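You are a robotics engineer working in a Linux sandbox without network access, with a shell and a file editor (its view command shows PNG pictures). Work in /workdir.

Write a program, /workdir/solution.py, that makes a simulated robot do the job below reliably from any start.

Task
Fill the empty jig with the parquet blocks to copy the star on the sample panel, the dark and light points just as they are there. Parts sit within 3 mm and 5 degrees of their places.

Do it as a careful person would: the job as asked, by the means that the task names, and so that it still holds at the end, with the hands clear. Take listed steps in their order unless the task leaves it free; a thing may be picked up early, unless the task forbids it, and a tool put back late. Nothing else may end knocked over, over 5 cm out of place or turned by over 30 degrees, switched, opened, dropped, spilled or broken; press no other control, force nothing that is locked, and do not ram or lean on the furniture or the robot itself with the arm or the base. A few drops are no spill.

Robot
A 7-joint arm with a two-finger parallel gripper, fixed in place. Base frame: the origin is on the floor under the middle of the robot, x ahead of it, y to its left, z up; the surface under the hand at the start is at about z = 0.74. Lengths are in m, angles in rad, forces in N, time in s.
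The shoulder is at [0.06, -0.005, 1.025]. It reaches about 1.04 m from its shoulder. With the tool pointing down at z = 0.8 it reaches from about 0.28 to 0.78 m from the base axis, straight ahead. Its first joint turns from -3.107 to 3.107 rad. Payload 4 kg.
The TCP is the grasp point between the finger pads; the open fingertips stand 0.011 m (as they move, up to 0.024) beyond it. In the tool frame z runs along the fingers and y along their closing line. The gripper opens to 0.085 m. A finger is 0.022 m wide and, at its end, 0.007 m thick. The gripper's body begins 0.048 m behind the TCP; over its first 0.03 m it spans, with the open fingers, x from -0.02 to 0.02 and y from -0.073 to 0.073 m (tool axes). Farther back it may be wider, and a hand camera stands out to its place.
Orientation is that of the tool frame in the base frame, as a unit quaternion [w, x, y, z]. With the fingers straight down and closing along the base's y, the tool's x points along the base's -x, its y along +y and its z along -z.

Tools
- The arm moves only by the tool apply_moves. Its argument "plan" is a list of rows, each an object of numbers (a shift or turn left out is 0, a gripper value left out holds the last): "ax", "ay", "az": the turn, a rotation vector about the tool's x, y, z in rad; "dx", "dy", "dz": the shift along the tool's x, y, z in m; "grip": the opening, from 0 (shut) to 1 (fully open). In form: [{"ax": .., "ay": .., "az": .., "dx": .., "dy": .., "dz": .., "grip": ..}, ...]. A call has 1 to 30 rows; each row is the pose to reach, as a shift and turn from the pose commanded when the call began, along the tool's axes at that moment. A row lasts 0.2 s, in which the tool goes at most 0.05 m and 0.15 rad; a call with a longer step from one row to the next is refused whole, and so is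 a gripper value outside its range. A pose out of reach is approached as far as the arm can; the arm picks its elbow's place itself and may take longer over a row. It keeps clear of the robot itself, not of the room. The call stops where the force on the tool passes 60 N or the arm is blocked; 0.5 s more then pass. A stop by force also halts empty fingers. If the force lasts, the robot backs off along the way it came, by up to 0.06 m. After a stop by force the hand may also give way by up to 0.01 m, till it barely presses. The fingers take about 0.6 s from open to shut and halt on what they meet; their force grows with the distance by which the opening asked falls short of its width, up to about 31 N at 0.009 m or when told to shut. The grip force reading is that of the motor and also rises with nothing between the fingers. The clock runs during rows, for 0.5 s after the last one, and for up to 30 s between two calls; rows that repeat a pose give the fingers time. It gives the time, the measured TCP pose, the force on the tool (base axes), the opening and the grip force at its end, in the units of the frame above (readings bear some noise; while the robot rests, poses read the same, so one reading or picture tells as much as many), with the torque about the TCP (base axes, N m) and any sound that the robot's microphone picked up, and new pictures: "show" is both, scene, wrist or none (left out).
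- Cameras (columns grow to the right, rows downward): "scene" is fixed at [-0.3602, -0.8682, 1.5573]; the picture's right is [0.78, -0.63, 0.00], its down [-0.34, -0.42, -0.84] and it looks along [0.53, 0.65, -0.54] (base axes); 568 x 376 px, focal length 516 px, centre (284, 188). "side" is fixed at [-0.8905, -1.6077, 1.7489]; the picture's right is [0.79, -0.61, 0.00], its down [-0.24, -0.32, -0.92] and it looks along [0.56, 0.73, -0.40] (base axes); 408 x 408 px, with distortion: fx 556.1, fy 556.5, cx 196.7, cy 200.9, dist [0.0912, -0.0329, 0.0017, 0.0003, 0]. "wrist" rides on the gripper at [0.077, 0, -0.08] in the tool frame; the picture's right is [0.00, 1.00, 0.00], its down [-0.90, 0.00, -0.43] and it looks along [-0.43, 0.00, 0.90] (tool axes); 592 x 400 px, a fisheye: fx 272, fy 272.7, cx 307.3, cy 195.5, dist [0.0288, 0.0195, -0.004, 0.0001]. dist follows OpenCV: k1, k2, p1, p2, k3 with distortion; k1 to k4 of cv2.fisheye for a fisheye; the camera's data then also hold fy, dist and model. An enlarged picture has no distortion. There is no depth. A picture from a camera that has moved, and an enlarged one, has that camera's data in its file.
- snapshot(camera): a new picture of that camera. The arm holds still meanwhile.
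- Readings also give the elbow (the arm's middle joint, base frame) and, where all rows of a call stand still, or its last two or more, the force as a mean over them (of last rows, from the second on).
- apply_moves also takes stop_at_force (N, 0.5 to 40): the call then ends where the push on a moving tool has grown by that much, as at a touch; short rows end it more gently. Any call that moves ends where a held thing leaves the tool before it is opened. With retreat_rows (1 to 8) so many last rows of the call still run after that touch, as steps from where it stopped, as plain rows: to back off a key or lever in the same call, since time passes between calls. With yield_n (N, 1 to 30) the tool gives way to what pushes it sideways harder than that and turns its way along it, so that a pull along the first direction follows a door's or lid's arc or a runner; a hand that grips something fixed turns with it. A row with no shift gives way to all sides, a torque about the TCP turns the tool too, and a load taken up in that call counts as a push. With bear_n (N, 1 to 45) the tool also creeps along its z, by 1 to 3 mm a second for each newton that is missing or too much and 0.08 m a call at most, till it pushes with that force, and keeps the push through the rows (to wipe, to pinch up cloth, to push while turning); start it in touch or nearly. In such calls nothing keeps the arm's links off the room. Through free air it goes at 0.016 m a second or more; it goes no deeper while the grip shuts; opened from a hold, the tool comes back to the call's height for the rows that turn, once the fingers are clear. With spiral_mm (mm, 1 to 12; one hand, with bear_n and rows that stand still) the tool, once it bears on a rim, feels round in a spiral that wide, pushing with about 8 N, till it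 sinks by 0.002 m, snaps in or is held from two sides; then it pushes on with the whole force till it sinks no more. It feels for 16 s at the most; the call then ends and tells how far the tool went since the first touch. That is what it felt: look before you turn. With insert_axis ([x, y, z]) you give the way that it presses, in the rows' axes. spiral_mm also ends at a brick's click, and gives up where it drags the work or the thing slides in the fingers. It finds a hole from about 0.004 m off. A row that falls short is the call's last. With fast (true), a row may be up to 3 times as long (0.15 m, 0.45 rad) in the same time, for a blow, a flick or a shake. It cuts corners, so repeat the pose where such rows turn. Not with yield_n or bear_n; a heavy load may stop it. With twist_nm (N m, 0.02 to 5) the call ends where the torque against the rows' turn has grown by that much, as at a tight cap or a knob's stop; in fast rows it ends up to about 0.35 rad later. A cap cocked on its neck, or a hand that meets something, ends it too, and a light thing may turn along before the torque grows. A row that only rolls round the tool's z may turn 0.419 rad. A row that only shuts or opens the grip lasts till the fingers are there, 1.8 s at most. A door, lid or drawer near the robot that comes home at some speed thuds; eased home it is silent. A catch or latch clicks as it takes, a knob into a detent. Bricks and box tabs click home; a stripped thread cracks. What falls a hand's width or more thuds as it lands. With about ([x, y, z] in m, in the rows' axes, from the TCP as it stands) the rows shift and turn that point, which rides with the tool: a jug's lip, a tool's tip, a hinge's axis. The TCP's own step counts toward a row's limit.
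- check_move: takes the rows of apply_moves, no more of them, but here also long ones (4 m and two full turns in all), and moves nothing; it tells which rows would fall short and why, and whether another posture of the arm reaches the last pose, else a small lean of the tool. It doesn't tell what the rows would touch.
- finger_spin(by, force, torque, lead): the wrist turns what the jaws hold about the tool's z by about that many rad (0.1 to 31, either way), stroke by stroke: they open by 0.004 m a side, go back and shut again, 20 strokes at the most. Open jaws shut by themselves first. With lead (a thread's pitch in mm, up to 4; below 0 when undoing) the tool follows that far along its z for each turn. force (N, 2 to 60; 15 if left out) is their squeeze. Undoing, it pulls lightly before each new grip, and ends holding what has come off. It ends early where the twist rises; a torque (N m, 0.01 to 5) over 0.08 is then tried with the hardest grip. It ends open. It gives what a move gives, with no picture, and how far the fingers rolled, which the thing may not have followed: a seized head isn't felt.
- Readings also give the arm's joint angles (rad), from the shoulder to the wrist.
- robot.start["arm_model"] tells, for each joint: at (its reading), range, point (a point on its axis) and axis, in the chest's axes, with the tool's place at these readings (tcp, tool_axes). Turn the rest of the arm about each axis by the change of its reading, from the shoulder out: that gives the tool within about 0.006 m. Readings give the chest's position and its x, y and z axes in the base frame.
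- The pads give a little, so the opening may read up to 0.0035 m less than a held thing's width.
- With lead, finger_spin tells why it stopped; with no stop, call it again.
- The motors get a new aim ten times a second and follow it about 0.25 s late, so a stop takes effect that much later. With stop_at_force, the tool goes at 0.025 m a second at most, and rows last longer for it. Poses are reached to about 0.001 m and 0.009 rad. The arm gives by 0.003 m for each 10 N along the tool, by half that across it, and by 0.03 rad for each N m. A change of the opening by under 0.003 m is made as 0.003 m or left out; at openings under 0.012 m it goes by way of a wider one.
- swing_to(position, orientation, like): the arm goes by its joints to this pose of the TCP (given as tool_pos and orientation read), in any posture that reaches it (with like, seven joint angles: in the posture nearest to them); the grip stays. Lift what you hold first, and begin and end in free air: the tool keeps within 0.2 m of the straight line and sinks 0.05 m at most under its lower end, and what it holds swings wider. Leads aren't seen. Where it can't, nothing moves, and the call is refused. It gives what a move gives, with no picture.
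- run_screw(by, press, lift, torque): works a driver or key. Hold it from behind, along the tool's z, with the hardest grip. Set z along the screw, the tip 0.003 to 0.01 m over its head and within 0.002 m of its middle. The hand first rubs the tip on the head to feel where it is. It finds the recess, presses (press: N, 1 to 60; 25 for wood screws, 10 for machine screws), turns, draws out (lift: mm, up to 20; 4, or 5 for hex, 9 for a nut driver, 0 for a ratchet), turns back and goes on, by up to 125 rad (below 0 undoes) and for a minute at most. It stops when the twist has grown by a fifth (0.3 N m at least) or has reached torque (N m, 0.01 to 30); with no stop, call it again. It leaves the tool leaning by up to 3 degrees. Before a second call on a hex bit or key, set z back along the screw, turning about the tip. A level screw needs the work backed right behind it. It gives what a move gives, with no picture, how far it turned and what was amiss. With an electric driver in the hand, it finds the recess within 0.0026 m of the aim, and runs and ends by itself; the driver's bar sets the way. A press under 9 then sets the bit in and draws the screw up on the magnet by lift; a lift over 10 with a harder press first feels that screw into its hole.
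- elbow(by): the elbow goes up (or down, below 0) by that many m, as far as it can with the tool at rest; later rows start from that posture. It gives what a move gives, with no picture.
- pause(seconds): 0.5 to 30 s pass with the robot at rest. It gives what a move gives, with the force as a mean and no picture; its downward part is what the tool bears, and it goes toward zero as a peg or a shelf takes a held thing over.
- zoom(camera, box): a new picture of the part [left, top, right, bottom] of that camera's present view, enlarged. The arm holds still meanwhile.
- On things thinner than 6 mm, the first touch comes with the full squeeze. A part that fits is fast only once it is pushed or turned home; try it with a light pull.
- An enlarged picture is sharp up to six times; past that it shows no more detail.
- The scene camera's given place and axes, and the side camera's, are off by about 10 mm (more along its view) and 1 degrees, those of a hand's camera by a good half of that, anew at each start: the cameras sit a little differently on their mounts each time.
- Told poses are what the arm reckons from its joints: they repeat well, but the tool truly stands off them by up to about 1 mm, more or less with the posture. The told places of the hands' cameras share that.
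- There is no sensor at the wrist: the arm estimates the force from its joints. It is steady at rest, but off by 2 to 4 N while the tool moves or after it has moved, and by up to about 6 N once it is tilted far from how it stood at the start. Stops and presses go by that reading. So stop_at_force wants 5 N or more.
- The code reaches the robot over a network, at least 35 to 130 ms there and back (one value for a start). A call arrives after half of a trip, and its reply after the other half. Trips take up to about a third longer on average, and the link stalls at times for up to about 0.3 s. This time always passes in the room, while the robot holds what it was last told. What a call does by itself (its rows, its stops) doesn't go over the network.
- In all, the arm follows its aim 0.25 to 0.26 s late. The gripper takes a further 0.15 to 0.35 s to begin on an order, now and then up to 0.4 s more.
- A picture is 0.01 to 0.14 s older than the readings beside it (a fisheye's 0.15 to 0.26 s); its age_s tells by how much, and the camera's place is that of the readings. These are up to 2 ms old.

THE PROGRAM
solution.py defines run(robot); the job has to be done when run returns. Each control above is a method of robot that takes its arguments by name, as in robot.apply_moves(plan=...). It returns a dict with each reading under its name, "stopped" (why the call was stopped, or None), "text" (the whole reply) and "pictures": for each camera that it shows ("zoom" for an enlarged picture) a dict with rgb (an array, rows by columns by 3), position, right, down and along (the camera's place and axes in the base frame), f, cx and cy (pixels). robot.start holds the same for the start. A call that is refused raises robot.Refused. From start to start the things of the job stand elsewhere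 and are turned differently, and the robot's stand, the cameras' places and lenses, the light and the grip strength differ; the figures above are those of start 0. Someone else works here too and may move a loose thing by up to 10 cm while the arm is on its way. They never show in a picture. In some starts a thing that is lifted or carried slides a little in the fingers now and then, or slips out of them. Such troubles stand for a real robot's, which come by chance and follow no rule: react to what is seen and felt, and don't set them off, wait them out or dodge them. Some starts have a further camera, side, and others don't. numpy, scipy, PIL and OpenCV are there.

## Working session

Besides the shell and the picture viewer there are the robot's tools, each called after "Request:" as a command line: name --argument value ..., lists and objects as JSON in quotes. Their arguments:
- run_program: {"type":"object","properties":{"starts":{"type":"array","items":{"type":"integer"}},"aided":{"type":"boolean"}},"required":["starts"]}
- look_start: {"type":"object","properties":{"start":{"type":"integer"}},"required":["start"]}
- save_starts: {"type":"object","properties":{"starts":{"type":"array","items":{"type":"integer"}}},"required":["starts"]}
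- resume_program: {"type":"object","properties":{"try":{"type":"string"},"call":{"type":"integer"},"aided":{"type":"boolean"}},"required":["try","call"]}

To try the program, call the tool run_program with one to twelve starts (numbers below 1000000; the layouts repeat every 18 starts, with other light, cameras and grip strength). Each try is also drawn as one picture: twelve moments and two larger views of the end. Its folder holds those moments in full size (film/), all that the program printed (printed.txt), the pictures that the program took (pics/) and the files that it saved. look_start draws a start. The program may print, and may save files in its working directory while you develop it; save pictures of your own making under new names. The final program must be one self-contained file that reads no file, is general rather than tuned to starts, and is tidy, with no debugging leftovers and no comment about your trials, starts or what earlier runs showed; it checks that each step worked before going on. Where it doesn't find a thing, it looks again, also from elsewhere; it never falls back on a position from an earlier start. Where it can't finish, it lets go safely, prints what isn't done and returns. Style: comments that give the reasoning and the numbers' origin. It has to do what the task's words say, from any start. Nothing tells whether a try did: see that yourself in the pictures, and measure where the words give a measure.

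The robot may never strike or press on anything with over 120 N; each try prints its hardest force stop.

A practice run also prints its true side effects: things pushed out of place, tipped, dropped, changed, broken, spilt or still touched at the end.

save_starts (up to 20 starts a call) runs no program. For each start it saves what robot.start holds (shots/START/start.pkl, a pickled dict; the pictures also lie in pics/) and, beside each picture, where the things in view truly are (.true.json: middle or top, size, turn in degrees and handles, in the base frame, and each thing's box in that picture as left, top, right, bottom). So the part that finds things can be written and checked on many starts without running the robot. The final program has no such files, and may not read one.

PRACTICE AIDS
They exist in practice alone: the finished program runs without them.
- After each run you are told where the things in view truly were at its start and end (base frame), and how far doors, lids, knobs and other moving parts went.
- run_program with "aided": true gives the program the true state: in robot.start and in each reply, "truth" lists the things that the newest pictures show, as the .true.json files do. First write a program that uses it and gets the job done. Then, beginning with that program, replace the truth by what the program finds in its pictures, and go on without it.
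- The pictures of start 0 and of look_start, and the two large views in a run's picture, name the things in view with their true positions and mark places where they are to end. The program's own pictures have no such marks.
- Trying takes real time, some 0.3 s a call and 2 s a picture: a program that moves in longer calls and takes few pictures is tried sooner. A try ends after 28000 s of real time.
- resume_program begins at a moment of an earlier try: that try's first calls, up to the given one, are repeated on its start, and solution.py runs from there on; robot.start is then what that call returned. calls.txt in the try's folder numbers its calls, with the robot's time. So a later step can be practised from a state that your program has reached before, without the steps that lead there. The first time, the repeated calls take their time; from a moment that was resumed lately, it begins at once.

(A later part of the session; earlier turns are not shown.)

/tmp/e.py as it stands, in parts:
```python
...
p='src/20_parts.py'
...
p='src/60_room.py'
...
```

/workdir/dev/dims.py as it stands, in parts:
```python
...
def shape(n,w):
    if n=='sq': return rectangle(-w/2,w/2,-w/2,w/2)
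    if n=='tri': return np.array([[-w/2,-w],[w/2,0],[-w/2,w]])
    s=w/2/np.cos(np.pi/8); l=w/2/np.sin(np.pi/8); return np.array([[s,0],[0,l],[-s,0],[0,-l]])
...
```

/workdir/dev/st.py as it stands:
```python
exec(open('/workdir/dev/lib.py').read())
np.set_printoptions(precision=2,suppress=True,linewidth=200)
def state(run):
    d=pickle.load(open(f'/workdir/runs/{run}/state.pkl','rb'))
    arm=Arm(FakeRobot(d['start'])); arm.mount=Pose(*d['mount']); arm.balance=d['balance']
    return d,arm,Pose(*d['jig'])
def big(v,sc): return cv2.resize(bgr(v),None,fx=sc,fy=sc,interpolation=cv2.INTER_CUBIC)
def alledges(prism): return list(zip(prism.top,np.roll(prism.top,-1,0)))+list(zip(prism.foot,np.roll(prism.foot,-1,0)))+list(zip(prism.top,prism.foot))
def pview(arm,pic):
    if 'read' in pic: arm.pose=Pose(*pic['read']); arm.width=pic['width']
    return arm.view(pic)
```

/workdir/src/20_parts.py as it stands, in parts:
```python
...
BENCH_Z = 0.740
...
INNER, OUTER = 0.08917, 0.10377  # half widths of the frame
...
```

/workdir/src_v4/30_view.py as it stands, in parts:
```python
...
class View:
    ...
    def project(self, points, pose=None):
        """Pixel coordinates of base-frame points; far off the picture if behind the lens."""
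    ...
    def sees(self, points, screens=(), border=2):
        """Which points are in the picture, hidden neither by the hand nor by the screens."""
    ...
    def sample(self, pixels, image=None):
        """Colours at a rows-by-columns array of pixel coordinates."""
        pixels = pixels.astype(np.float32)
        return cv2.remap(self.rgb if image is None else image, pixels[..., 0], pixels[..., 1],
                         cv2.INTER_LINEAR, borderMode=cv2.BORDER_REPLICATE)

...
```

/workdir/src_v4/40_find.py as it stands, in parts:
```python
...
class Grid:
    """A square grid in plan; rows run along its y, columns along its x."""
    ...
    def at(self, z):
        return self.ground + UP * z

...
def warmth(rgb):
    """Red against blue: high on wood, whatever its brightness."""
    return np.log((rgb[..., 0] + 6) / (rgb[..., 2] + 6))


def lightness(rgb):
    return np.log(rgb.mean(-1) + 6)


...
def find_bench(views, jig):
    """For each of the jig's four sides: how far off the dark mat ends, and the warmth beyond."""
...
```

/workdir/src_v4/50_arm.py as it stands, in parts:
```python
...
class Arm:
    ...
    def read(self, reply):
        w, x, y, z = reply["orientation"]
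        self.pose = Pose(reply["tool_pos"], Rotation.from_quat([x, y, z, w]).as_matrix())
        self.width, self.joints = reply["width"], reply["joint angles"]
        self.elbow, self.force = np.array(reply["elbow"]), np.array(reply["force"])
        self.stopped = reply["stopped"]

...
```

```bash
cd /workdir && grep -v -E "grip <|settle <|measure_jig" runs/021_start14/trace.txt | cut -c1-190 | head -130
```

```text
[28|p12] survey < n=16 ddddllllsssstttt jig [613.47 159.71 762.  ] y-0.05 t0.00 mount [ 1.48  2.47 -0.97  6.23  3.84 -7.22] easel [229.65 -38.12 -22.  ] y23.11 t0.00 ddddllll [0.49 0.43 0.45
[30|p13] look_again < triangle@[-147.63  -95.39] -> 0.2 n=16 
[30|p13] take > triangle@[-147.85  -95.48] c0.00 upTrue st[ 0.47  0.06  0.78  0.83  0.   -0.  ] open52
[35|p13] take < w35.6 held [ 0.    0.   13.68] y90.00 t0.00
[35|p13] lay > slot 6 triangle
[38|p14] measure_held < True q1.0 [-0.01 -0.45 12.88] y90.02 t0.00 w35.6
[47|p15] insert < True aim [0. 0.] F[ 2.5 -1.2 -1.1]
[47|p15] lay < True [0.29 0.13] 0.03
[51|p17] inspect < 6:(0.3,1.1,0.3) minq 1.0 err 0.39
[53|p18] look_again < square@[ -2.3  277.14] -> 0.4 n=15 
[53|p18] take > square@[ -2.61 277.46] c0.00 upTrue st[ 0.61  0.44  0.77 -2.11  0.   -0.  ] open67
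[58|p18] take < w51.2 held [ 0.    0.   11.37] y180.00 t0.00
[58|p18] lay > slot 1 square
[61|p19] measure_held < True q1.0 [ 0.06 -0.13 11.2 ] y-179.86 t0.00 w51.2
[70|p20] insert < True aim [0. 0.] F[ 1.3 -1.9 -0.4]
[70|p20] lay < True [0.03 0.16] 0.08
[75|p22] inspect < 1:(0.2,-0.2,0.1) minq 1.0 err 0.39
[77|p23] look_again < square@[  95.27 -243.09] -> 0.7 n=14 
[77|p23] take > square@[  94.75 -242.59] c0.00 upTrue st[ 0.71 -0.08  0.77  1.69  0.   -0.  ] open67
[81|p23] step TROUBLE the fingers did not get hold of the square block
[82|p23] hunt > 0 ['square'] [  94.75 -242.59]
[89|p26] hunt < [] n=14
[93|p29] inspect < 1:(0.3,-0.6,0.1) 6:(0.2,0.9,0.1) minq 1.0 err 0.35
[96|p30] look_again < square@[  61.35 -150.63] -> 0.7 n=14 
[96|p30] take > square@[  60.75 -150.27] c0.30 upTrue st[ 0.67  0.01  0.77 -1.53  0.   -0.  ] open61
[101|p30] take < w51.2 held [ 0.    0.   11.37] y-90.00 t0.00
[101|p30] lay > slot 3 square
[103|p31] measure_held < True q1.0 [ 0.2  -0.06 11.18] y-89.94 t0.00 w51.2
[112|p32] insert < True aim [0. 0.] F[-0.7 -0.6 -2.5]
[112|p32] lay < True [0.02 0.25] -0.03
[116|p34] inspect < 3:(-0.2,0.3,0.1) minq 1.0 err 0.35
[118|p35] look_again < triangle@[   4.9  -282.87] -> 0.9 n=13 
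[118|p35] take > triangle@[   4.38 -282.1 ] c0.00 upTrue st[ 0.62 -0.12  0.78  1.35  0.   -0.  ] open52
[123|p35] take < w35.6 held [ 0.    0.   13.68] y90.00 t0.00
[123|p35] lay > slot 7 triangle
[125|p36] measure_held < True q0.99 [ 1.03 -0.3  13.12] y90.13 t0.00 w35.6
[137|p37] insert < True aim [0. 0.] F[ 2.1 -0.5 -0.3]
[137|p37] lay < True [-0.1  -0.02] 0.03
[141|p39] inspect < 7:(-0.7,0.3,-0.0) minq 0.95 err 0.35
[143|p40] look_again < triangle@[  71.37 -389.79] -> 0.3 n=12 
[143|p40] take > triangle@[  71.13 -389.65] c0.00 upTrue st[ 0.68 -0.23  0.78  0.85  0.   -0.  ] open52
[148|p40] take < w35.6 held [ 0.    0.   13.68] y90.00 t0.00
[148|p40] lay > slot 4 triangle
[150|p41] measure_held < True q0.95 [ 0.54 -0.31 12.85] y90.08 t0.00 w35.6
[159|p42] insert < True aim [0. 0.] F[-0.5 -0.5 -1. ]
[159|p42] lay < True [-0.33 -0.04] 0.06
[163|p44] inspect < 4:(-0.3,-0.9,-0.0) minq 1.0 err 0.35
[165|p45] look_again < square@[242.85 170.5 ] -> 0.4 n=11 
[165|p45] take > square@[243.2  170.57] c0.90 upFalse st[ 0.85  0.33  0.77 -0.39 -0.34 -0.83] open67
[171|p45] take < w51.2 held [ 4.13  0.   11.1 ] y-90.00 t51.57
[177|p45] park < square@[-180.  160.] []
[181|p46] look_again < square@[-180.  160.] -> 0.5 n=11 
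[181|p46] take > square@[-180.39  160.35] c0.00 upTrue st[ 0.43  0.32  0.77 -0.4   0.   -0.  ] open67
[186|p46] take < w51.2 held [ 0.    0.   11.37] y-90.00 t0.00
[186|p46] lay > slot 2 square
[188|p47] measure_held < True q0.95 [ 0.24 -0.09 10.64] y-89.97 t0.00 w51.2
[197|p48] insert < True aim [0. 0.] F[ 0.3 -0.7 -0.6]
[197|p48] lay < True [-0.    0.03] 0.06
[201|p50] inspect < 2:(0.4,0.3,0.0) minq 1.0 err 0.35
[203|p51] look_again < square@[ 193.66 -282.13] -> 0.2 n=10 
[203|p51] take > square@[ 193.8 -282. ] c0.30 upFalse st[ 0.81 -0.12  0.77 -1.1  -0.27 -0.14] open67
[208|p51] take < w51.5 held [ 0.97 -0.   11.25] y-90.00 t17.19
[214|p51] park < square@[  80. -280.] []
[217|p52] look_again < square@[  80. -280.] -> 0.8 n=10 
[217|p52] take > square@[  79.99 -279.2 ] c0.00 upTrue st[ 0.69 -0.12  0.77 -1.11  0.   -0.  ] open67
[222|p52] take < w51.2 held [ 0.    0.   11.37] y-90.00 t0.00
[222|p52] lay > slot 0 square
[224|p53] measure_held < True q1.0 [ 0.26  0.   11.17] y-90.07 t0.00 w51.2
[233|p54] insert < True aim [0. 0.] F[ 0.9 -0.2 -0.8]
[233|p54] lay < True [0.22 0.01] 0.03
[237|p56] inspect < 0:(-0.2,0.0,0.2) minq 1.0 err 0.35
[239|p57] look_again < triangle@[-81.55 378.94] -> 0.7 n=9 
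[239|p57] take > triangle@[-80.94 378.54] c0.45 upFalse st[ 0.53  0.53  0.77 -1.81  0.44 -0.11] open52
[244|p57] take < w35.6 held [-1.56  0.   13.44] y-90.00 t25.78
[248|p57] SOUND ['heard: thud']
[250|p57] park < triangle@[-260.  280.] []
[253|p58] look_again < triangle@[-260.  280.] -> None n=8 
[253|p58] hunt > 0 ['triangle'] [-260.  280.]
[260|p61] find_stray < 0.48 triangle@[-156.29  279.5 ] z775.1 t27.9
[260|p61] hunt < ['triangle'] n=8
[260|p61] hunt > 1 ['triangle'] [-260.  280.]
[272|p66] hunt < ['triangle'] n=8
[272|p66] hunt > 2 ['triangle'] [-260.  280.]
[280|p69] find_stray < 0.66 triangle@[-76.52  64.92] z785.0 t20.0
[283|p70] measure_stray < q0.53 None
[283|p70] hunt < ['triangle'] n=8
[283|p70] hunt > 3 ['triangle'] [-260.  280.]
[289|p73] find_stray < 0.45 triangle@[-202.65  267.74] z764.9 t4.6
[289|p73] hunt < ['triangle'] n=8
[289|p73] hunt > 4 ['triangle'] [-260.  280.]
[302|p78] hunt < ['triangle'] n=8
[302|p78] hunt > 5 ['triangle'] [-260.  280.]
[308|p81] find_stray < 0.68 triangle@[ 77.91 -78.13] z782.5 t22.2
[310|p82] measure_stray < q0.61 None
[310|p82] hunt < ['triangle'] n=8
[320|p90] inspect < 0:(-0.4,-0.1,-0.2) 1:(0.3,-0.4,0.2) 2:(0.2,0.4,0.2) 3:(-0.3,0.1,-0.1) 4:(-0.3,-0.9,-0.0) 6:(0.2,0.3,0.0) 7:(-0.8,0.1,0.0) minq 0.98 err 0.36
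[322|p91] look_again < light@[ -17.76 -159.62] -> 0.6 n=8 
[322|p91] take > light@[ -18.3  -159.47] c0.00 upTrue st[ 0.6   0.    0.78  2.55  0.   -0.  ] open52
[327|p91] take < w35.9 held [ 0.    0.   15.12] y-22.50 t0.00
[327|p91] lay > slot 14 light
[330|p92] measure_held < True q1.0 [ 0.25 -0.06 14.3 ] y-22.39 t0.00 w35.9
[339|p94] measure_held < True q1.0 [ 0.31 -0.09 14.27] y-22.29 t0.00 w35.9
[342|p94] insert < True aim [0.01 0.5 ] F[ 0.9 -2.8 -1.5]
[342|p94] lay < True [-0.18  0.49] -0.29
[348|p96] inspect < 14:(-1.0,1.6,1.4) minq 1.0 err 0.55
[348|p96] correct > slot 14 err 0.55 proud False to [0.01 0.5 ]
[348|p96] drag > [-19.64 -43.3   12.  ] by [ 1.41 -1.46  0.  ] tw -0.024
[365|p105] inspect < 0:(-0.5,-0.1,-0.2) 1:(0.2,-0.3,0.1) 2:(0.2,0.5,0.1) 3:(-0.5,0.2,-0.1) 4:(-0.6,-0.9,-0.1) 6:(0.1,0.6,-0.0) 7:(-1.0,0.2,0.0) 14:(0.5,0.6,-0.0) minq 1.0 err 0.38
[367|p106] look_again < light@[-150.93   48.23] -> 0.5 n=7 
[367|p106] take > light@[-151.41   47.98] c0.00 upTrue st[ 0.46  0.21  0.78  2.72  0.   -0.  ] open52
[372|p106] take < w35.9 held [ 0.    0.   15.12] y22.50 t0.00
[374|p106] INJECT 1 light [ 9.89 19.61 20.78] y111.14 t0.11
[377|p106] step TROUBLE injected
[377|p106] hunt > 0 ['triangle', 'light'] [ 9.87 19.62]
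[384|p109] find_stray < 0.68 triangle@[77.38 76.72] z785.2 t23.3
[386|p110] measure_stray < q0.63 None
[386|p110] find_stray < 0.94 light@[10.01 19.47] z773.5 t5.5
[388|p111] measure_stray < q0.77 light@[ 9.95 19.84] z775.0 t2.0
[388|p111] adopt < False
[388|p111] hunt < ['triangle'] n=7
[388|p111] hunt > 1 ['triangle'] [ 9.87 19.62]
[401|p116] hunt < ['triangle'] n=7
[401|p116] hunt > 2 ['triangle'] [ 9.87 19.62]
[407|p119] find_stray < 0.64 triangle@[71.66 72.87] z792.5 t32.7
[410|p120] measure_stray < q0.59 None
[410|p120] hunt < ['triangle'] n=7
[410|p120] hunt > 3 ['triangle'] [ 9.87 19.62]
[416|p123] find_stray < 0.66 triangle@[76.29 58.67] z785.4 t15.1
[418|p124] measure_stray < q0.44 None
[418|p124] hunt < ['triangle'] n=7
```

View /workdir/runs/021_start14/film.png

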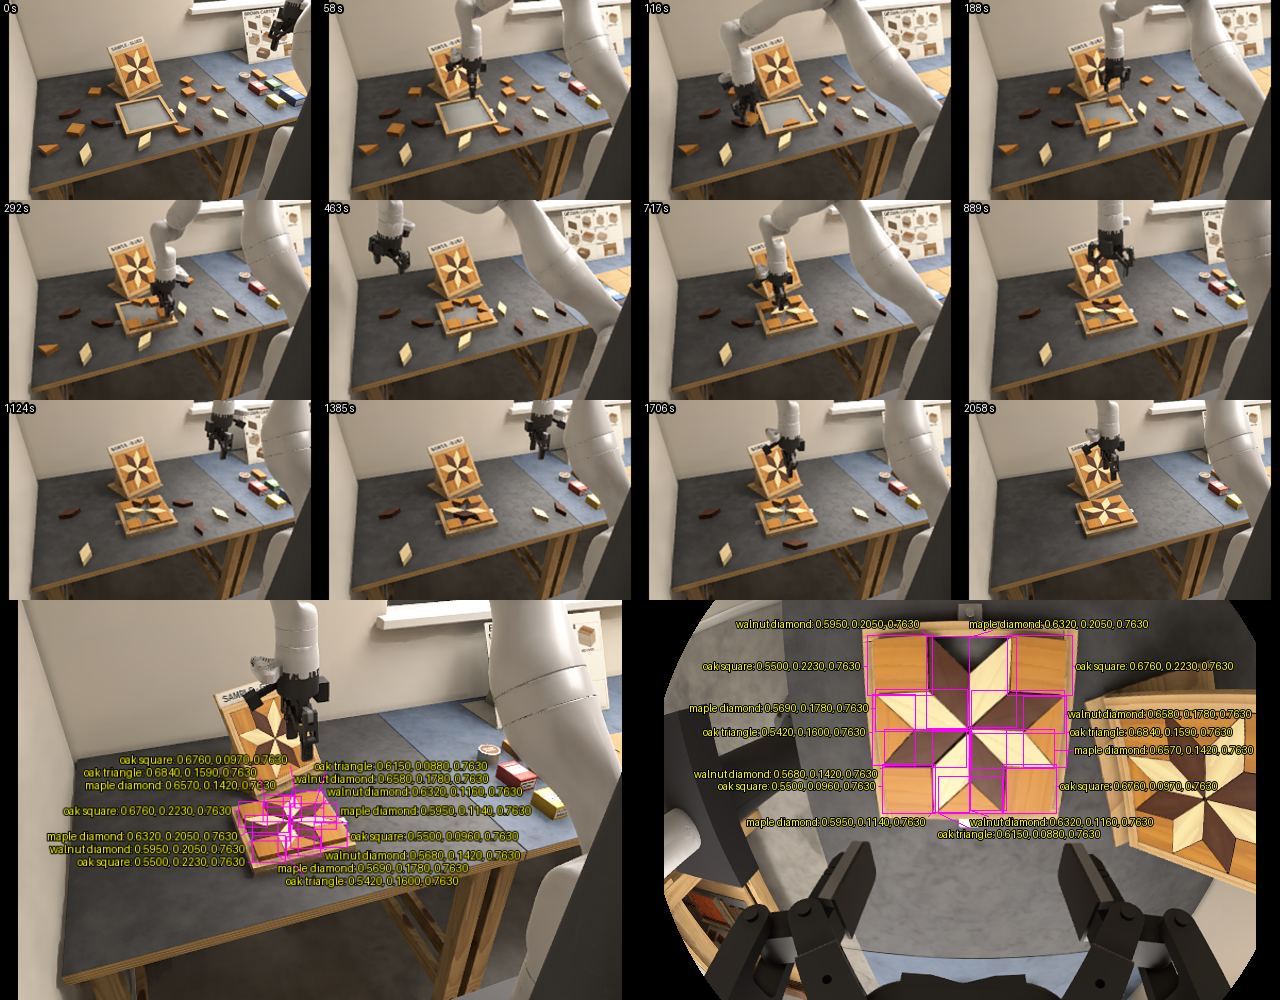

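```bash
cd /workdir && for f in runs/01[4-9]_*/trace.txt runs/02*/trace.txt; do s=$(basename $(dirname $f)); echo "$s $(grep -m1 'survey <' $f | sed -E 's/.*(jig \[[^]]*\] y[-0-9.]*).*(dddd[a-z]*|llll[a-z]*|[dl]{8}) (\[.*\])/\1 \3/')"; done | awk '{n=$1; sub(/.*start/,"",n); print n%18, $0}' | sort -n | cut -c1-120; cat > dev/t_bench.py <<'E'
exec(open('/workdir/dev/st.py').read())
run=sys.argv[1]
d,arm,jig=state(run)
views=[pview(arm,p) for p in d['pics'][:12] if p.get('dist') is not None]
ims=[]
grid = Grid(jig.p, 0.7, 0.004, jig.yaw); pts=grid.at(BENCH_Z)
for v in views[1:11]:
    im=v.sample(v.project(pts)); im[~v.sees(pts)]=0; ims.append(np.ascontiguousarray(im[::-1,:,::-1].clip(0,255).astype(np.uint8)))
while len(ims)%5: ims.append(ims[0]*0)
cv2.imwrite('/tmp/v.png',np.vstack([np.hstack(ims[i:i+5]) for i in range(0,len(ims),5)]))
print(len(views),find_bench(views[1:5],jig))
E
python3 dev/t_bench.py 021_start14
```

```text
0 016_start0 jig [463.26   9.31 762.  ] y-0.08 [0.48 0.43 0.21 0.52]
0 017_start0 jig [463.23   9.25 762.  ] y-0.08 [0.49 0.43 0.22 0.52]
1 016_start1 jig [214.13 511.33 762.  ] y45.00 [0.48 0.43 0.21 0.52]
2 016_start2 jig [462.51 160.1  762.  ] y0.07 [0.48 0.43 0.22 0.52]
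2 017_start2 jig [462.41 160.19 762.  ] y0.06 [0.48 0.42 0.21 0.52]
3 016_start3 jig [561.67 258.88 762.  ] y-0.12 [0.48 0.42 0.22 0.52]
3 021_start3 jig [561.65 258.75 762.  ] y-0.11 [0.48 0.43 0.22 0.52]
4 014_start22 jig [462.78 209.6  762.  ] y-0.01 [0.48 0.43 0.22 0.52]
4 015_start22 jig [462.77 209.64 762.  ] y0.00 [0.48 0.43 0.22 0.52]
4 017_start4 jig [463.74 209.64 762.  ] y-0.02 [0.48 0.43 0.22 0.52]
5 014_start23 jig [562.78 208.72 762.  ] y-0.07 [0.48 0.43 0.22 0.52]
5 015_start23 jig [562.8  208.75 762.  ] y-0.06 [0.48 0.43 0.22 0.52]
6 014_start24 jig [ 546.75 -179.47  762.  ] y-45.02 [0.48 0.43 0.22 0.52]
6 017_start6 jig [ 546.63 -179.49  762.  ] y-45.01 [0.48 0.43 0.21 0.52]
7 014_start25 jig [320.19 475.7  762.  ] y45.04 [0.48 0.43 0.22 0.52]
7 018_start7 jig [319.77 475.49 762.  ] y44.88 [0.49 0.43 0.22 0.52]
7 019_start7 jig [319.55 475.43 762.  ] y45.01 [0.48 0.43 0.22 0.52]
8 018_start8 jig [413.59 258.69 762.  ] y-0.09 [0.48 0.43 0.21 0.52]
8 019_start8 jig [413.61 258.66 762.  ] y-0.08 [0.48 0.43 0.21 0.52]
9 015_start27 jig [461.58 262.82 762.  ] y45.06 [0.48 0.43 0.22 0.52]
10 015_start28 jig [320.99 405.26 762.  ] y45.02 [0.49 0.43 0.22 0.52]
10 021_start10 jig [320.02 404.34 762.  ] y45.00 [0.48 0.43 0.22 0.52]
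11 018_start11 jig [461.47 263.8  762.  ] y45.10 [0.48 0.43 0.21 0.51]
11 019_start11 jig [461.47 263.76 762.  ] y45.04 [0.48 0.43 0.22 0.51]
11 020_start11 
11 021_start11 jig [461.58 263.77 762.  ] y45.04 [0.48 0.43 0.21 0.51]
12 018_start12 jig [513.33 209.78 762.  ] y0.05 [0.48 0.43 0.22 0.52]
13 019_start13 jig [285.91 440.44 762.  ] y45.00 [0.48 0.43 0.21 0.52]
14 021_start14 jig [613.47 159.71 762.  ] y-0.05 [0.49 0.43 0.45 0.52]
12 [(np.float64(0.484), np.float64(0.0992462824213715)), (np.float64(0.428), np.float64(0.09343979590761978)), (np.float64(0.452), np.float64(0.01698311065212121)), (np.float64(0.436), np.float64(-0.1714047955096828))]
```

View /tmp/v.png

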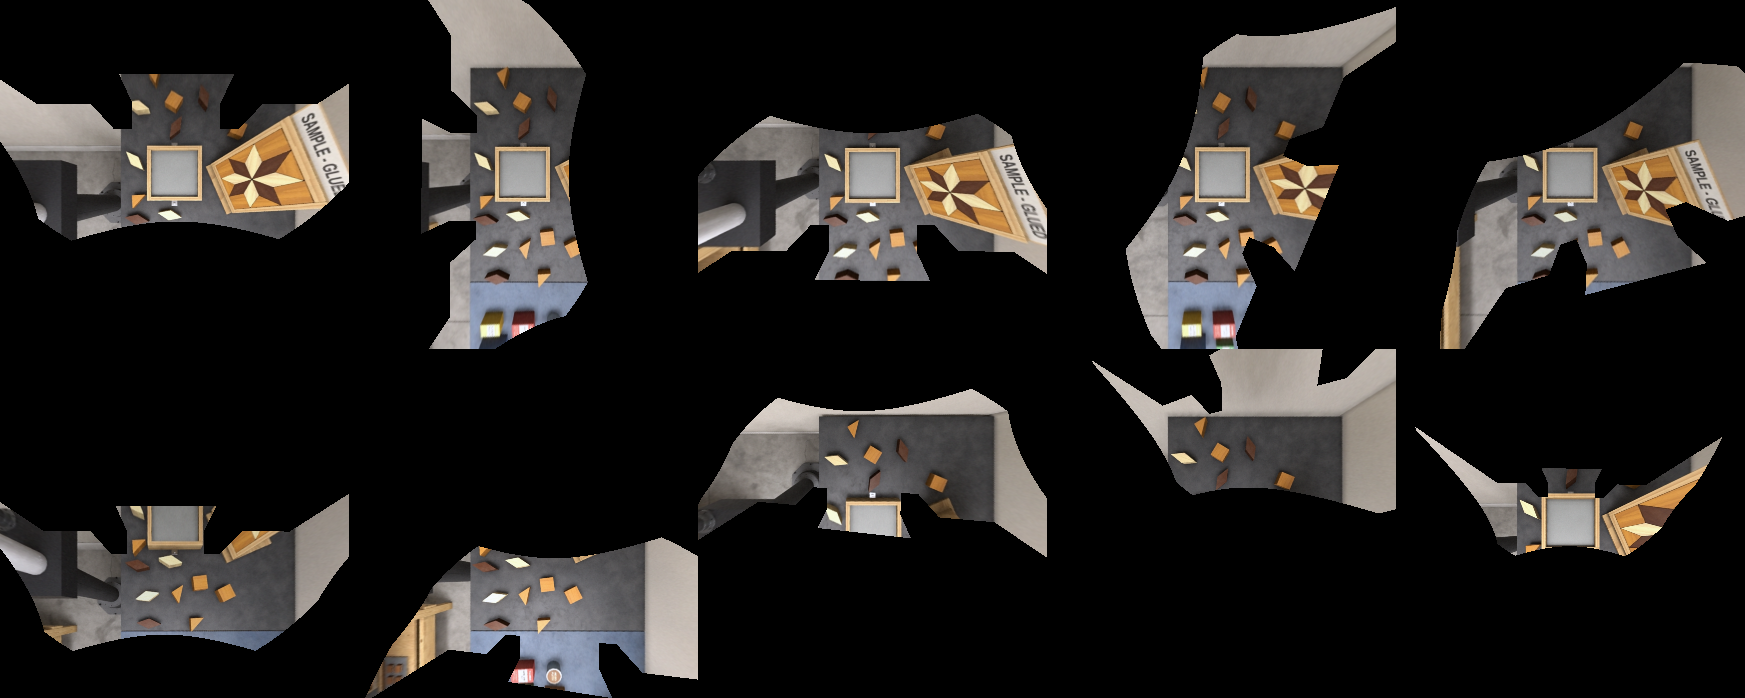

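```bash
cd /workdir && cat > dev/t_bench2.py <<'E'
exec(open('/workdir/dev/st.py').read())
import os
def prof(views,jig):
    grid = Grid(jig.p, 0.7, 0.004, jig.yaw)
    points, sums = grid.at(BENCH_Z), 0.0
    for view in views:
        rgb = view.sample(view.project(points))
        usable = view.sees(points) & (warmth(rgb) < 0.2)
        light, warm, usable = (np.array([np.rot90(image, k) for k in range(4)]) for image in (lightness(rgb), warmth(rgb), usable))
        both = usable[..., 4:] & usable[..., :-4]
        rise = (light[..., 4:] - light[..., :-4]).clip(-0.1, 0.3)
        sums = sums + np.array([(value * both).sum(1) for value in (rise, warm[..., 4:], 1.0)])
    reach = (np.arange(sums.shape[2]) + 2 - grid.middle) * grid.cell
    rise = gaussian_filter1d(sums[0] / (sums[2] + 60), 1.0, axis=1) * (reach > OUTER + 0.03)
    out=[]
    for r,true in zip(rise,(0.484,0.428,0.214,0.436)):
        at=np.abs(reach-true)<0.02
        out.append(f'{r[at].max():.2f}/in {r[reach<true-0.025].max():.2f}/out {r[reach>true+0.025].max():.2f}')
    return ' | '.join(out)
for f in sorted(glob.glob('/workdir/runs/0[12]*_start*/state.pkl')):
    run=f.split('/')[-2]
    if int(run[:3])<14 or run[:3]=='020': continue
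    d,arm,jig=state(run)
    views=[pview(arm,p) for p in d['pics'][:12] if p.get('dist') is not None]
    print(run.ljust(12),prof(views[1:5],jig),' || ',prof(views[1:],jig))
E
python3 dev/t_bench2.py
```

```text
014_start22  0.18/in 0.02/out 0.02 | 0.24/in 0.03/out 0.02 | 0.14/in 0.02/out 0.09 | 0.17/in 0.05/out 0.05  ||  0.23/in 0.02/out 0.03 | 0.20/in 0.03/out 0.03 | 0.16/in 0.01/out 0.10 | 0.17/in 0.05/out 0.05
014_start23  0.16/in 0.02/out 0.06 | 0.22/in 0.04/out 0.02 | 0.12/in 0.01/out 0.10 | 0.15/in 0.03/out 0.05  ||  0.24/in 0.02/out 0.02 | 0.20/in 0.03/out 0.03 | 0.14/in 0.00/out 0.10 | 0.15/in 0.03/out 0.05
014_start24  0.17/in 0.01/out 0.09 | 0.24/in 0.04/out 0.03 | 0.13/in 0.01/out 0.03 | 0.16/in 0.05/out 0.05  ||  0.24/in 0.01/out 0.03 | 0.22/in 0.03/out 0.04 | 0.14/in 0.01/out 0.02 | 0.16/in 0.05/out 0.05
014_start25  0.14/in 0.02/out 0.03 | 0.22/in 0.03/out 0.02 | 0.11/in 0.02/out 0.03 | 0.14/in 0.06/out 0.03  ||  0.22/in 0.02/out 0.03 | 0.20/in 0.03/out 0.03 | 0.13/in 0.02/out 0.03 | 0.16/in 0.05/out 0.03
015_start22  0.18/in 0.02/out 0.02 | 0.22/in 0.03/out 0.02 | 0.14/in 0.02/out 0.09 | 0.16/in 0.05/out 0.05  ||  0.23/in 0.02/out 0.03 | 0.20/in 0.04/out 0.03 | 0.16/in 0.01/out 0.10 | 0.16/in 0.05/out 0.05
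015_start23  0.16/in 0.02/out 0.06 | 0.22/in 0.04/out 0.02 | 0.12/in 0.01/out 0.10 | 0.15/in 0.03/out 0.06  ||  0.24/in 0.02/out 0.02 | 0.20/in 0.03/out 0.03 | 0.14/in 0.01/out 0.10 | 0.15/in 0.03/out 0.05
015_start27  0.21/in 0.02/out 0.03 | 0.18/in 0.03/out 0.02 | 0.12/in 0.01/out 0.03 | 0.16/in 0.02/out 0.01  ||  0.25/in 0.01/out 0.03 | 0.20/in 0.03/out 0.03 | 0.13/in 0.01/out 0.03 | 0.15/in 0.02/out 0.02
015_start28  0.16/in 0.01/out 0.05 | 0.23/in 0.06/out 0.03 | 0.11/in 0.02/out 0.03 | 0.16/in 0.03/out 0.04  ||  0.22/in 0.00/out 0.03 | 0.22/in 0.05/out 0.04 | 0.13/in 0.02/out 0.02 | 0.16/in 0.03/out 0.04
016_start0   0.21/in 0.01/out 0.05 | 0.22/in 0.06/out 0.03 | 0.14/in 0.01/out 0.12 | 0.16/in 0.05/out 0.02  ||  0.23/in 0.01/out 0.03 | 0.20/in 0.07/out 0.03 | 0.15/in 0.01/out 0.11 | 0.16/in 0.03/out 0.03
016_start1   0.22/in 0.02/out 0.03 | 0.23/in 0.05/out 0.04 | 0.12/in 0.01/out 0.02 | 0.17/in 0.04/out 0.03  ||  0.25/in 0.02/out 0.03 | 0.22/in 0.04/out 0.04 | 0.13/in 0.01/out 0.02 | 0.16/in 0.04/out 0.03
016_start2   0.17/in 0.01/out 0.01 | 0.22/in 0.03/out 0.02 | 0.15/in 0.02/out 0.14 | 0.16/in 0.05/out 0.04  ||  0.25/in 0.01/out 0.01 | 0.20/in 0.03/out 0.03 | 0.16/in 0.02/out 0.12 | 0.15/in 0.04/out 0.05
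016_start3   0.16/in 0.01/out 0.04 | 0.21/in 0.03/out 0.03 | 0.12/in 0.02/out 0.10 | 0.17/in 0.03/out 0.05  ||  0.24/in 0.01/out 0.02 | 0.20/in 0.02/out 0.03 | 0.14/in 0.02/out 0.11 | 0.15/in 0.05/out 0.05
017_start0   0.21/in 0.01/out 0.05 | 0.21/in 0.06/out 0.03 | 0.14/in 0.01/out 0.12 | 0.15/in 0.06/out 0.02  ||  0.23/in 0.01/out 0.03 | 0.20/in 0.07/out 0.03 | 0.15/in 0.01/out 0.11 | 0.15/in 0.03/out 0.03
017_start2   0.17/in 0.01/out 0.02 | 0.22/in 0.03/out 0.02 | 0.15/in 0.02/out 0.14 | 0.16/in 0.05/out 0.05  ||  0.25/in 0.01/out 0.01 | 0.19/in 0.03/out 0.03 | 0.17/in 0.02/out 0.12 | 0.15/in 0.04/out 0.05
017_start4   0.18/in 0.01/out 0.02 | 0.24/in 0.05/out 0.03 | 0.15/in 0.02/out 0.08 | 0.18/in 0.05/out 0.05  ||  0.23/in 0.01/out 0.03 | 0.21/in 0.05/out 0.04 | 0.17/in 0.01/out 0.10 | 0.16/in 0.05/out 0.05
017_start6   0.17/in 0.01/out 0.11 | 0.22/in 0.03/out 0.02 | 0.14/in 0.01/out 0.02 | 0.17/in 0.06/out 0.05  ||  0.24/in 0.01/out 0.03 | 0.20/in 0.04/out 0.03 | 0.14/in 0.01/out 0.02 | 0.16/in 0.06/out 0.05
018_start11  0.22/in 0.01/out 0.03 | 0.19/in 0.04/out 0.02 | 0.11/in 0.02/out 0.04 | 0.17/in 0.02/out 0.02  ||  0.25/in 0.01/out 0.03 | 0.20/in 0.04/out 0.03 | 0.13/in 0.02/out 0.03 | 0.16/in 0.02/out 0.03
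018_start12  0.16/in 0.02/out 0.05 | 0.21/in 0.03/out 0.03 | 0.13/in 0.02/out 0.12 | 0.13/in 0.04/out 0.05  ||  0.24/in 0.01/out 0.02 | 0.19/in 0.03/out 0.04 | 0.15/in 0.02/out 0.12 | 0.14/in 0.04/out 0.05
018_start7   0.20/in 0.02/out 0.03 | 0.22/in 0.04/out 0.03 | 0.12/in 0.02/out 0.02 | 0.16/in 0.06/out 0.05  ||  0.22/in 0.01/out 0.03 | 0.20/in 0.04/out 0.04 | 0.14/in 0.01/out 0.03 | 0.16/in 0.05/out 0.04
018_start8   0.21/in 0.02/out 0.06 | 0.24/in 0.04/out 0.04 | 0.10/in 0.02/out 0.08 | 0.18/in 0.04/out 0.04  ||  0.25/in 0.02/out 0.02 | 0.21/in 0.03/out 0.04 | 0.11/in 0.02/out 0.09 | 0.17/in 0.05/out 0.04
019_start11  0.22/in 0.01/out 0.03 | 0.19/in 0.04/out 0.02 | 0.11/in 0.02/out 0.04 | 0.17/in 0.02/out 0.02  ||  0.25/in 0.01/out 0.03 | 0.20/in 0.04/out 0.03 | 0.13/in 0.02/out 0.03 | 0.16/in 0.02/out 0.02
019_start13  0.19/in 0.02/out 0.02 | 0.20/in 0.04/out 0.03 | 0.13/in 0.02/out 0.03 | 0.14/in 0.06/out 0.04  ||  0.24/in 0.02/out 0.02 | 0.19/in 0.04/out 0.03 | 0.14/in 0.02/out 0.03 | 0.14/in 0.05/out 0.04
019_start7   0.20/in 0.02/out 0.03 | 0.22/in 0.04/out 0.03 | 0.12/in 0.02/out 0.02 | 0.16/in 0.06/out 0.05  ||  0.22/in 0.01/out 0.03 | 0.20/in 0.04/out 0.04 | 0.14/in 0.01/out 0.03 | 0.16/in 0.05/out 0.04
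019_start8   0.21/in 0.02/out 0.06 | 0.24/in 0.04/out 0.04 | 0.10/in 0.02/out 0.08 | 0.18/in 0.04/out 0.04  ||  0.25/in 0.02/out 0.02 | 0.21/in 0.03/out 0.04 | 0.11/in 0.02/out 0.09 | 0.18/in 0.05/out 0.04
021_start10  0.17/in 0.01/out 0.04 | 0.23/in 0.06/out 0.02 | 0.12/in 0.02/out 0.03 | 0.16/in 0.03/out 0.04  ||  0.22/in 0.01/out 0.02 | 0.21/in 0.05/out 0.04 | 0.13/in 0.02/out 0.03 | 0.16/in 0.03/out 0.04
021_start11  0.22/in 0.01/out 0.03 | 0.19/in 0.04/out 0.02 | 0.11/in 0.02/out 0.04 | 0.17/in 0.02/out 0.02  ||  0.25/in 0.01/out 0.03 | 0.20/in 0.04/out 0.03 | 0.13/in 0.02/out 0.03 | 0.16/in 0.02/out 0.02
021_start14  0.12/in 0.01/out 0.04 | 0.21/in 0.03/out 0.02 | 0.11/in 0.03/out 0.14 | 0.14/in 0.05/out 0.03  ||  0.22/in 0.01/out 0.03 | 0.20/in 0.02/out 0.03 | 0.13/in 0.02/out 0.13 | 0.15/in 0.04/out 0.03
021_start3   0.16/in 0.01/out 0.04 | 0.21/in 0.03/out 0.03 | 0.12/in 0.02/out 0.09 | 0.17/in 0.03/out 0.05  ||  0.24/in 0.01/out 0.02 | 0.20/in 0.02/out 0.03 | 0.14/in 0.02/out 0.10 | 0.15/in 0.05/out 0.05
```

```bash
cd /workdir && python3 - <<'E'
s=open('dev/t_bench2.py').read()
s=s.replace("""        light, warm, usable = (np.array([np.rot90(image, k) for k in range(4)]) for image in (lightness(rgb), warmth(rgb), usable))
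""","""        mat = np.percentile(lightness(rgb)[usable & (np.linalg.norm(points - jig.p, axis=2) < 0.25)], 40)
        light, warm, usable = (np.array([np.rot90(image, k) for k in range(4)]) for image in (lightness(rgb).clip(mat), warmth(rgb), usable))
""").replace("/in {r[reach<true-0.025].max():.2f}","/in {r[reach<true-0.025].max():.2f}@{reach[r[reach<true-0.025].argmax()]:.2f}").replace(",' || ',prof(views[1:],jig)","")
open('dev/t_bench3.py','w').write(s)
E
python3 dev/t_bench3.py
```

```text
014_start22  0.15/in 0.01@0.14/out 0.02 | 0.23/in 0.03@0.20/out 0.02 | 0.14/in 0.02@0.15/out 0.01 | 0.17/in 0.04@0.20/out 0.05
014_start23  0.15/in 0.01@0.15/out 0.06 | 0.22/in 0.04@0.20/out 0.02 | 0.11/in 0.01@0.14/out 0.02 | 0.15/in 0.02@0.29/out 0.05
014_start24  0.16/in 0.00@0.14/out 0.09 | 0.23/in 0.04@0.20/out 0.03 | 0.12/in 0.01@0.14/out 0.02 | 0.16/in 0.03@0.22/out 0.05
014_start25  0.12/in 0.01@0.14/out 0.03 | 0.21/in 0.03@0.20/out 0.02 | 0.11/in 0.02@0.17/out 0.03 | 0.14/in 0.05@0.14/out 0.03
015_start22  0.15/in 0.01@0.14/out 0.02 | 0.22/in 0.03@0.20/out 0.02 | 0.14/in 0.02@0.15/out 0.01 | 0.16/in 0.04@0.20/out 0.05
015_start23  0.14/in 0.00@0.15/out 0.06 | 0.22/in 0.04@0.20/out 0.02 | 0.11/in 0.01@0.14/out 0.02 | 0.15/in 0.03@0.30/out 0.05
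015_start27  0.21/in 0.01@0.15/out 0.03 | 0.18/in 0.02@0.32/out 0.02 | 0.12/in 0.01@0.14/out 0.03 | 0.16/in 0.01@0.14/out 0.01
015_start28  0.13/in 0.00@0.23/out 0.05 | 0.22/in 0.04@0.14/out 0.03 | 0.11/in 0.01@0.17/out 0.03 | 0.16/in 0.03@0.14/out 0.03
016_start0   0.21/in 0.00@0.15/out 0.05 | 0.21/in 0.06@0.21/out 0.03 | 0.14/in 0.01@0.19/out 0.05 | 0.16/in 0.05@0.14/out 0.02
016_start1   0.20/in 0.02@0.15/out 0.03 | 0.23/in 0.05@0.14/out 0.04 | 0.11/in 0.01@0.14/out 0.01 | 0.17/in 0.03@0.29/out 0.03
016_start2   0.17/in 0.01@0.14/out 0.01 | 0.21/in 0.03@0.19/out 0.02 | 0.14/in 0.01@0.19/out 0.03 | 0.16/in 0.04@0.16/out 0.04
016_start3   0.14/in 0.00@0.21/out 0.04 | 0.21/in 0.03@0.20/out 0.03 | 0.12/in 0.01@0.14/out 0.02 | 0.17/in 0.02@0.14/out 0.05
017_start0   0.21/in 0.00@0.15/out 0.05 | 0.21/in 0.06@0.21/out 0.03 | 0.14/in 0.01@0.17/out 0.05 | 0.15/in 0.05@0.14/out 0.02
017_start2   0.17/in 0.01@0.14/out 0.02 | 0.21/in 0.03@0.19/out 0.02 | 0.14/in 0.01@0.18/out 0.03 | 0.16/in 0.04@0.16/out 0.05
017_start4   0.16/in 0.01@0.14/out 0.02 | 0.23/in 0.03@0.14/out 0.03 | 0.14/in 0.02@0.15/out 0.02 | 0.18/in 0.03@0.20/out 0.05
017_start6   0.16/in 0.01@0.14/out 0.11 | 0.21/in 0.03@0.20/out 0.02 | 0.13/in 0.01@0.19/out 0.02 | 0.17/in 0.04@0.20/out 0.05
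018_start11  0.22/in 0.00@0.14/out 0.03 | 0.19/in 0.02@0.24/out 0.02 | 0.12/in 0.01@0.14/out 0.03 | 0.17/in 0.02@0.32/out 0.02
018_start12  0.16/in 0.01@0.15/out 0.05 | 0.21/in 0.03@0.19/out 0.03 | 0.13/in 0.01@0.16/out 0.03 | 0.13/in 0.03@0.18/out 0.05
018_start7   0.17/in 0.01@0.15/out 0.03 | 0.21/in 0.04@0.14/out 0.03 | 0.12/in 0.02@0.17/out 0.03 | 0.16/in 0.05@0.14/out 0.04
018_start8   0.19/in 0.02@0.15/out 0.06 | 0.24/in 0.03@0.18/out 0.04 | 0.11/in 0.02@0.17/out 0.01 | 0.18/in 0.03@0.39/out 0.04
019_start11  0.22/in 0.00@0.14/out 0.03 | 0.19/in 0.02@0.24/out 0.02 | 0.12/in 0.01@0.14/out 0.03 | 0.17/in 0.02@0.32/out 0.02
019_start13  0.19/in 0.01@0.15/out 0.02 | 0.20/in 0.03@0.20/out 0.03 | 0.13/in 0.01@0.14/out 0.02 | 0.14/in 0.05@0.14/out 0.04
019_start7   0.17/in 0.01@0.15/out 0.03 | 0.21/in 0.04@0.14/out 0.03 | 0.12/in 0.02@0.17/out 0.03 | 0.16/in 0.05@0.14/out 0.04
019_start8   0.19/in 0.02@0.15/out 0.06 | 0.24/in 0.03@0.18/out 0.04 | 0.11/in 0.02@0.16/out 0.01 | 0.18/in 0.03@0.39/out 0.04
021_start10  0.14/in 0.00@0.21/out 0.04 | 0.22/in 0.04@0.15/out 0.02 | 0.12/in 0.01@0.17/out 0.02 | 0.16/in 0.03@0.14/out 0.03
021_start11  0.22/in 0.00@0.14/out 0.03 | 0.19/in 0.02@0.24/out 0.02 | 0.12/in 0.01@0.14/out 0.03 | 0.17/in 0.02@0.32/out 0.02
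021_start14  0.10/in 0.00@0.14/out 0.04 | 0.21/in 0.03@0.19/out 0.02 | 0.10/in 0.02@0.16/out 0.03 | 0.14/in 0.03@0.15/out 0.03
021_start3   0.13/in 0.00@0.42/out 0.04 | 0.21/in 0.03@0.20/out 0.03 | 0.11/in 0.01@0.14/out 0.02 | 0.17/in 0.02@0.14/out 0.05
```

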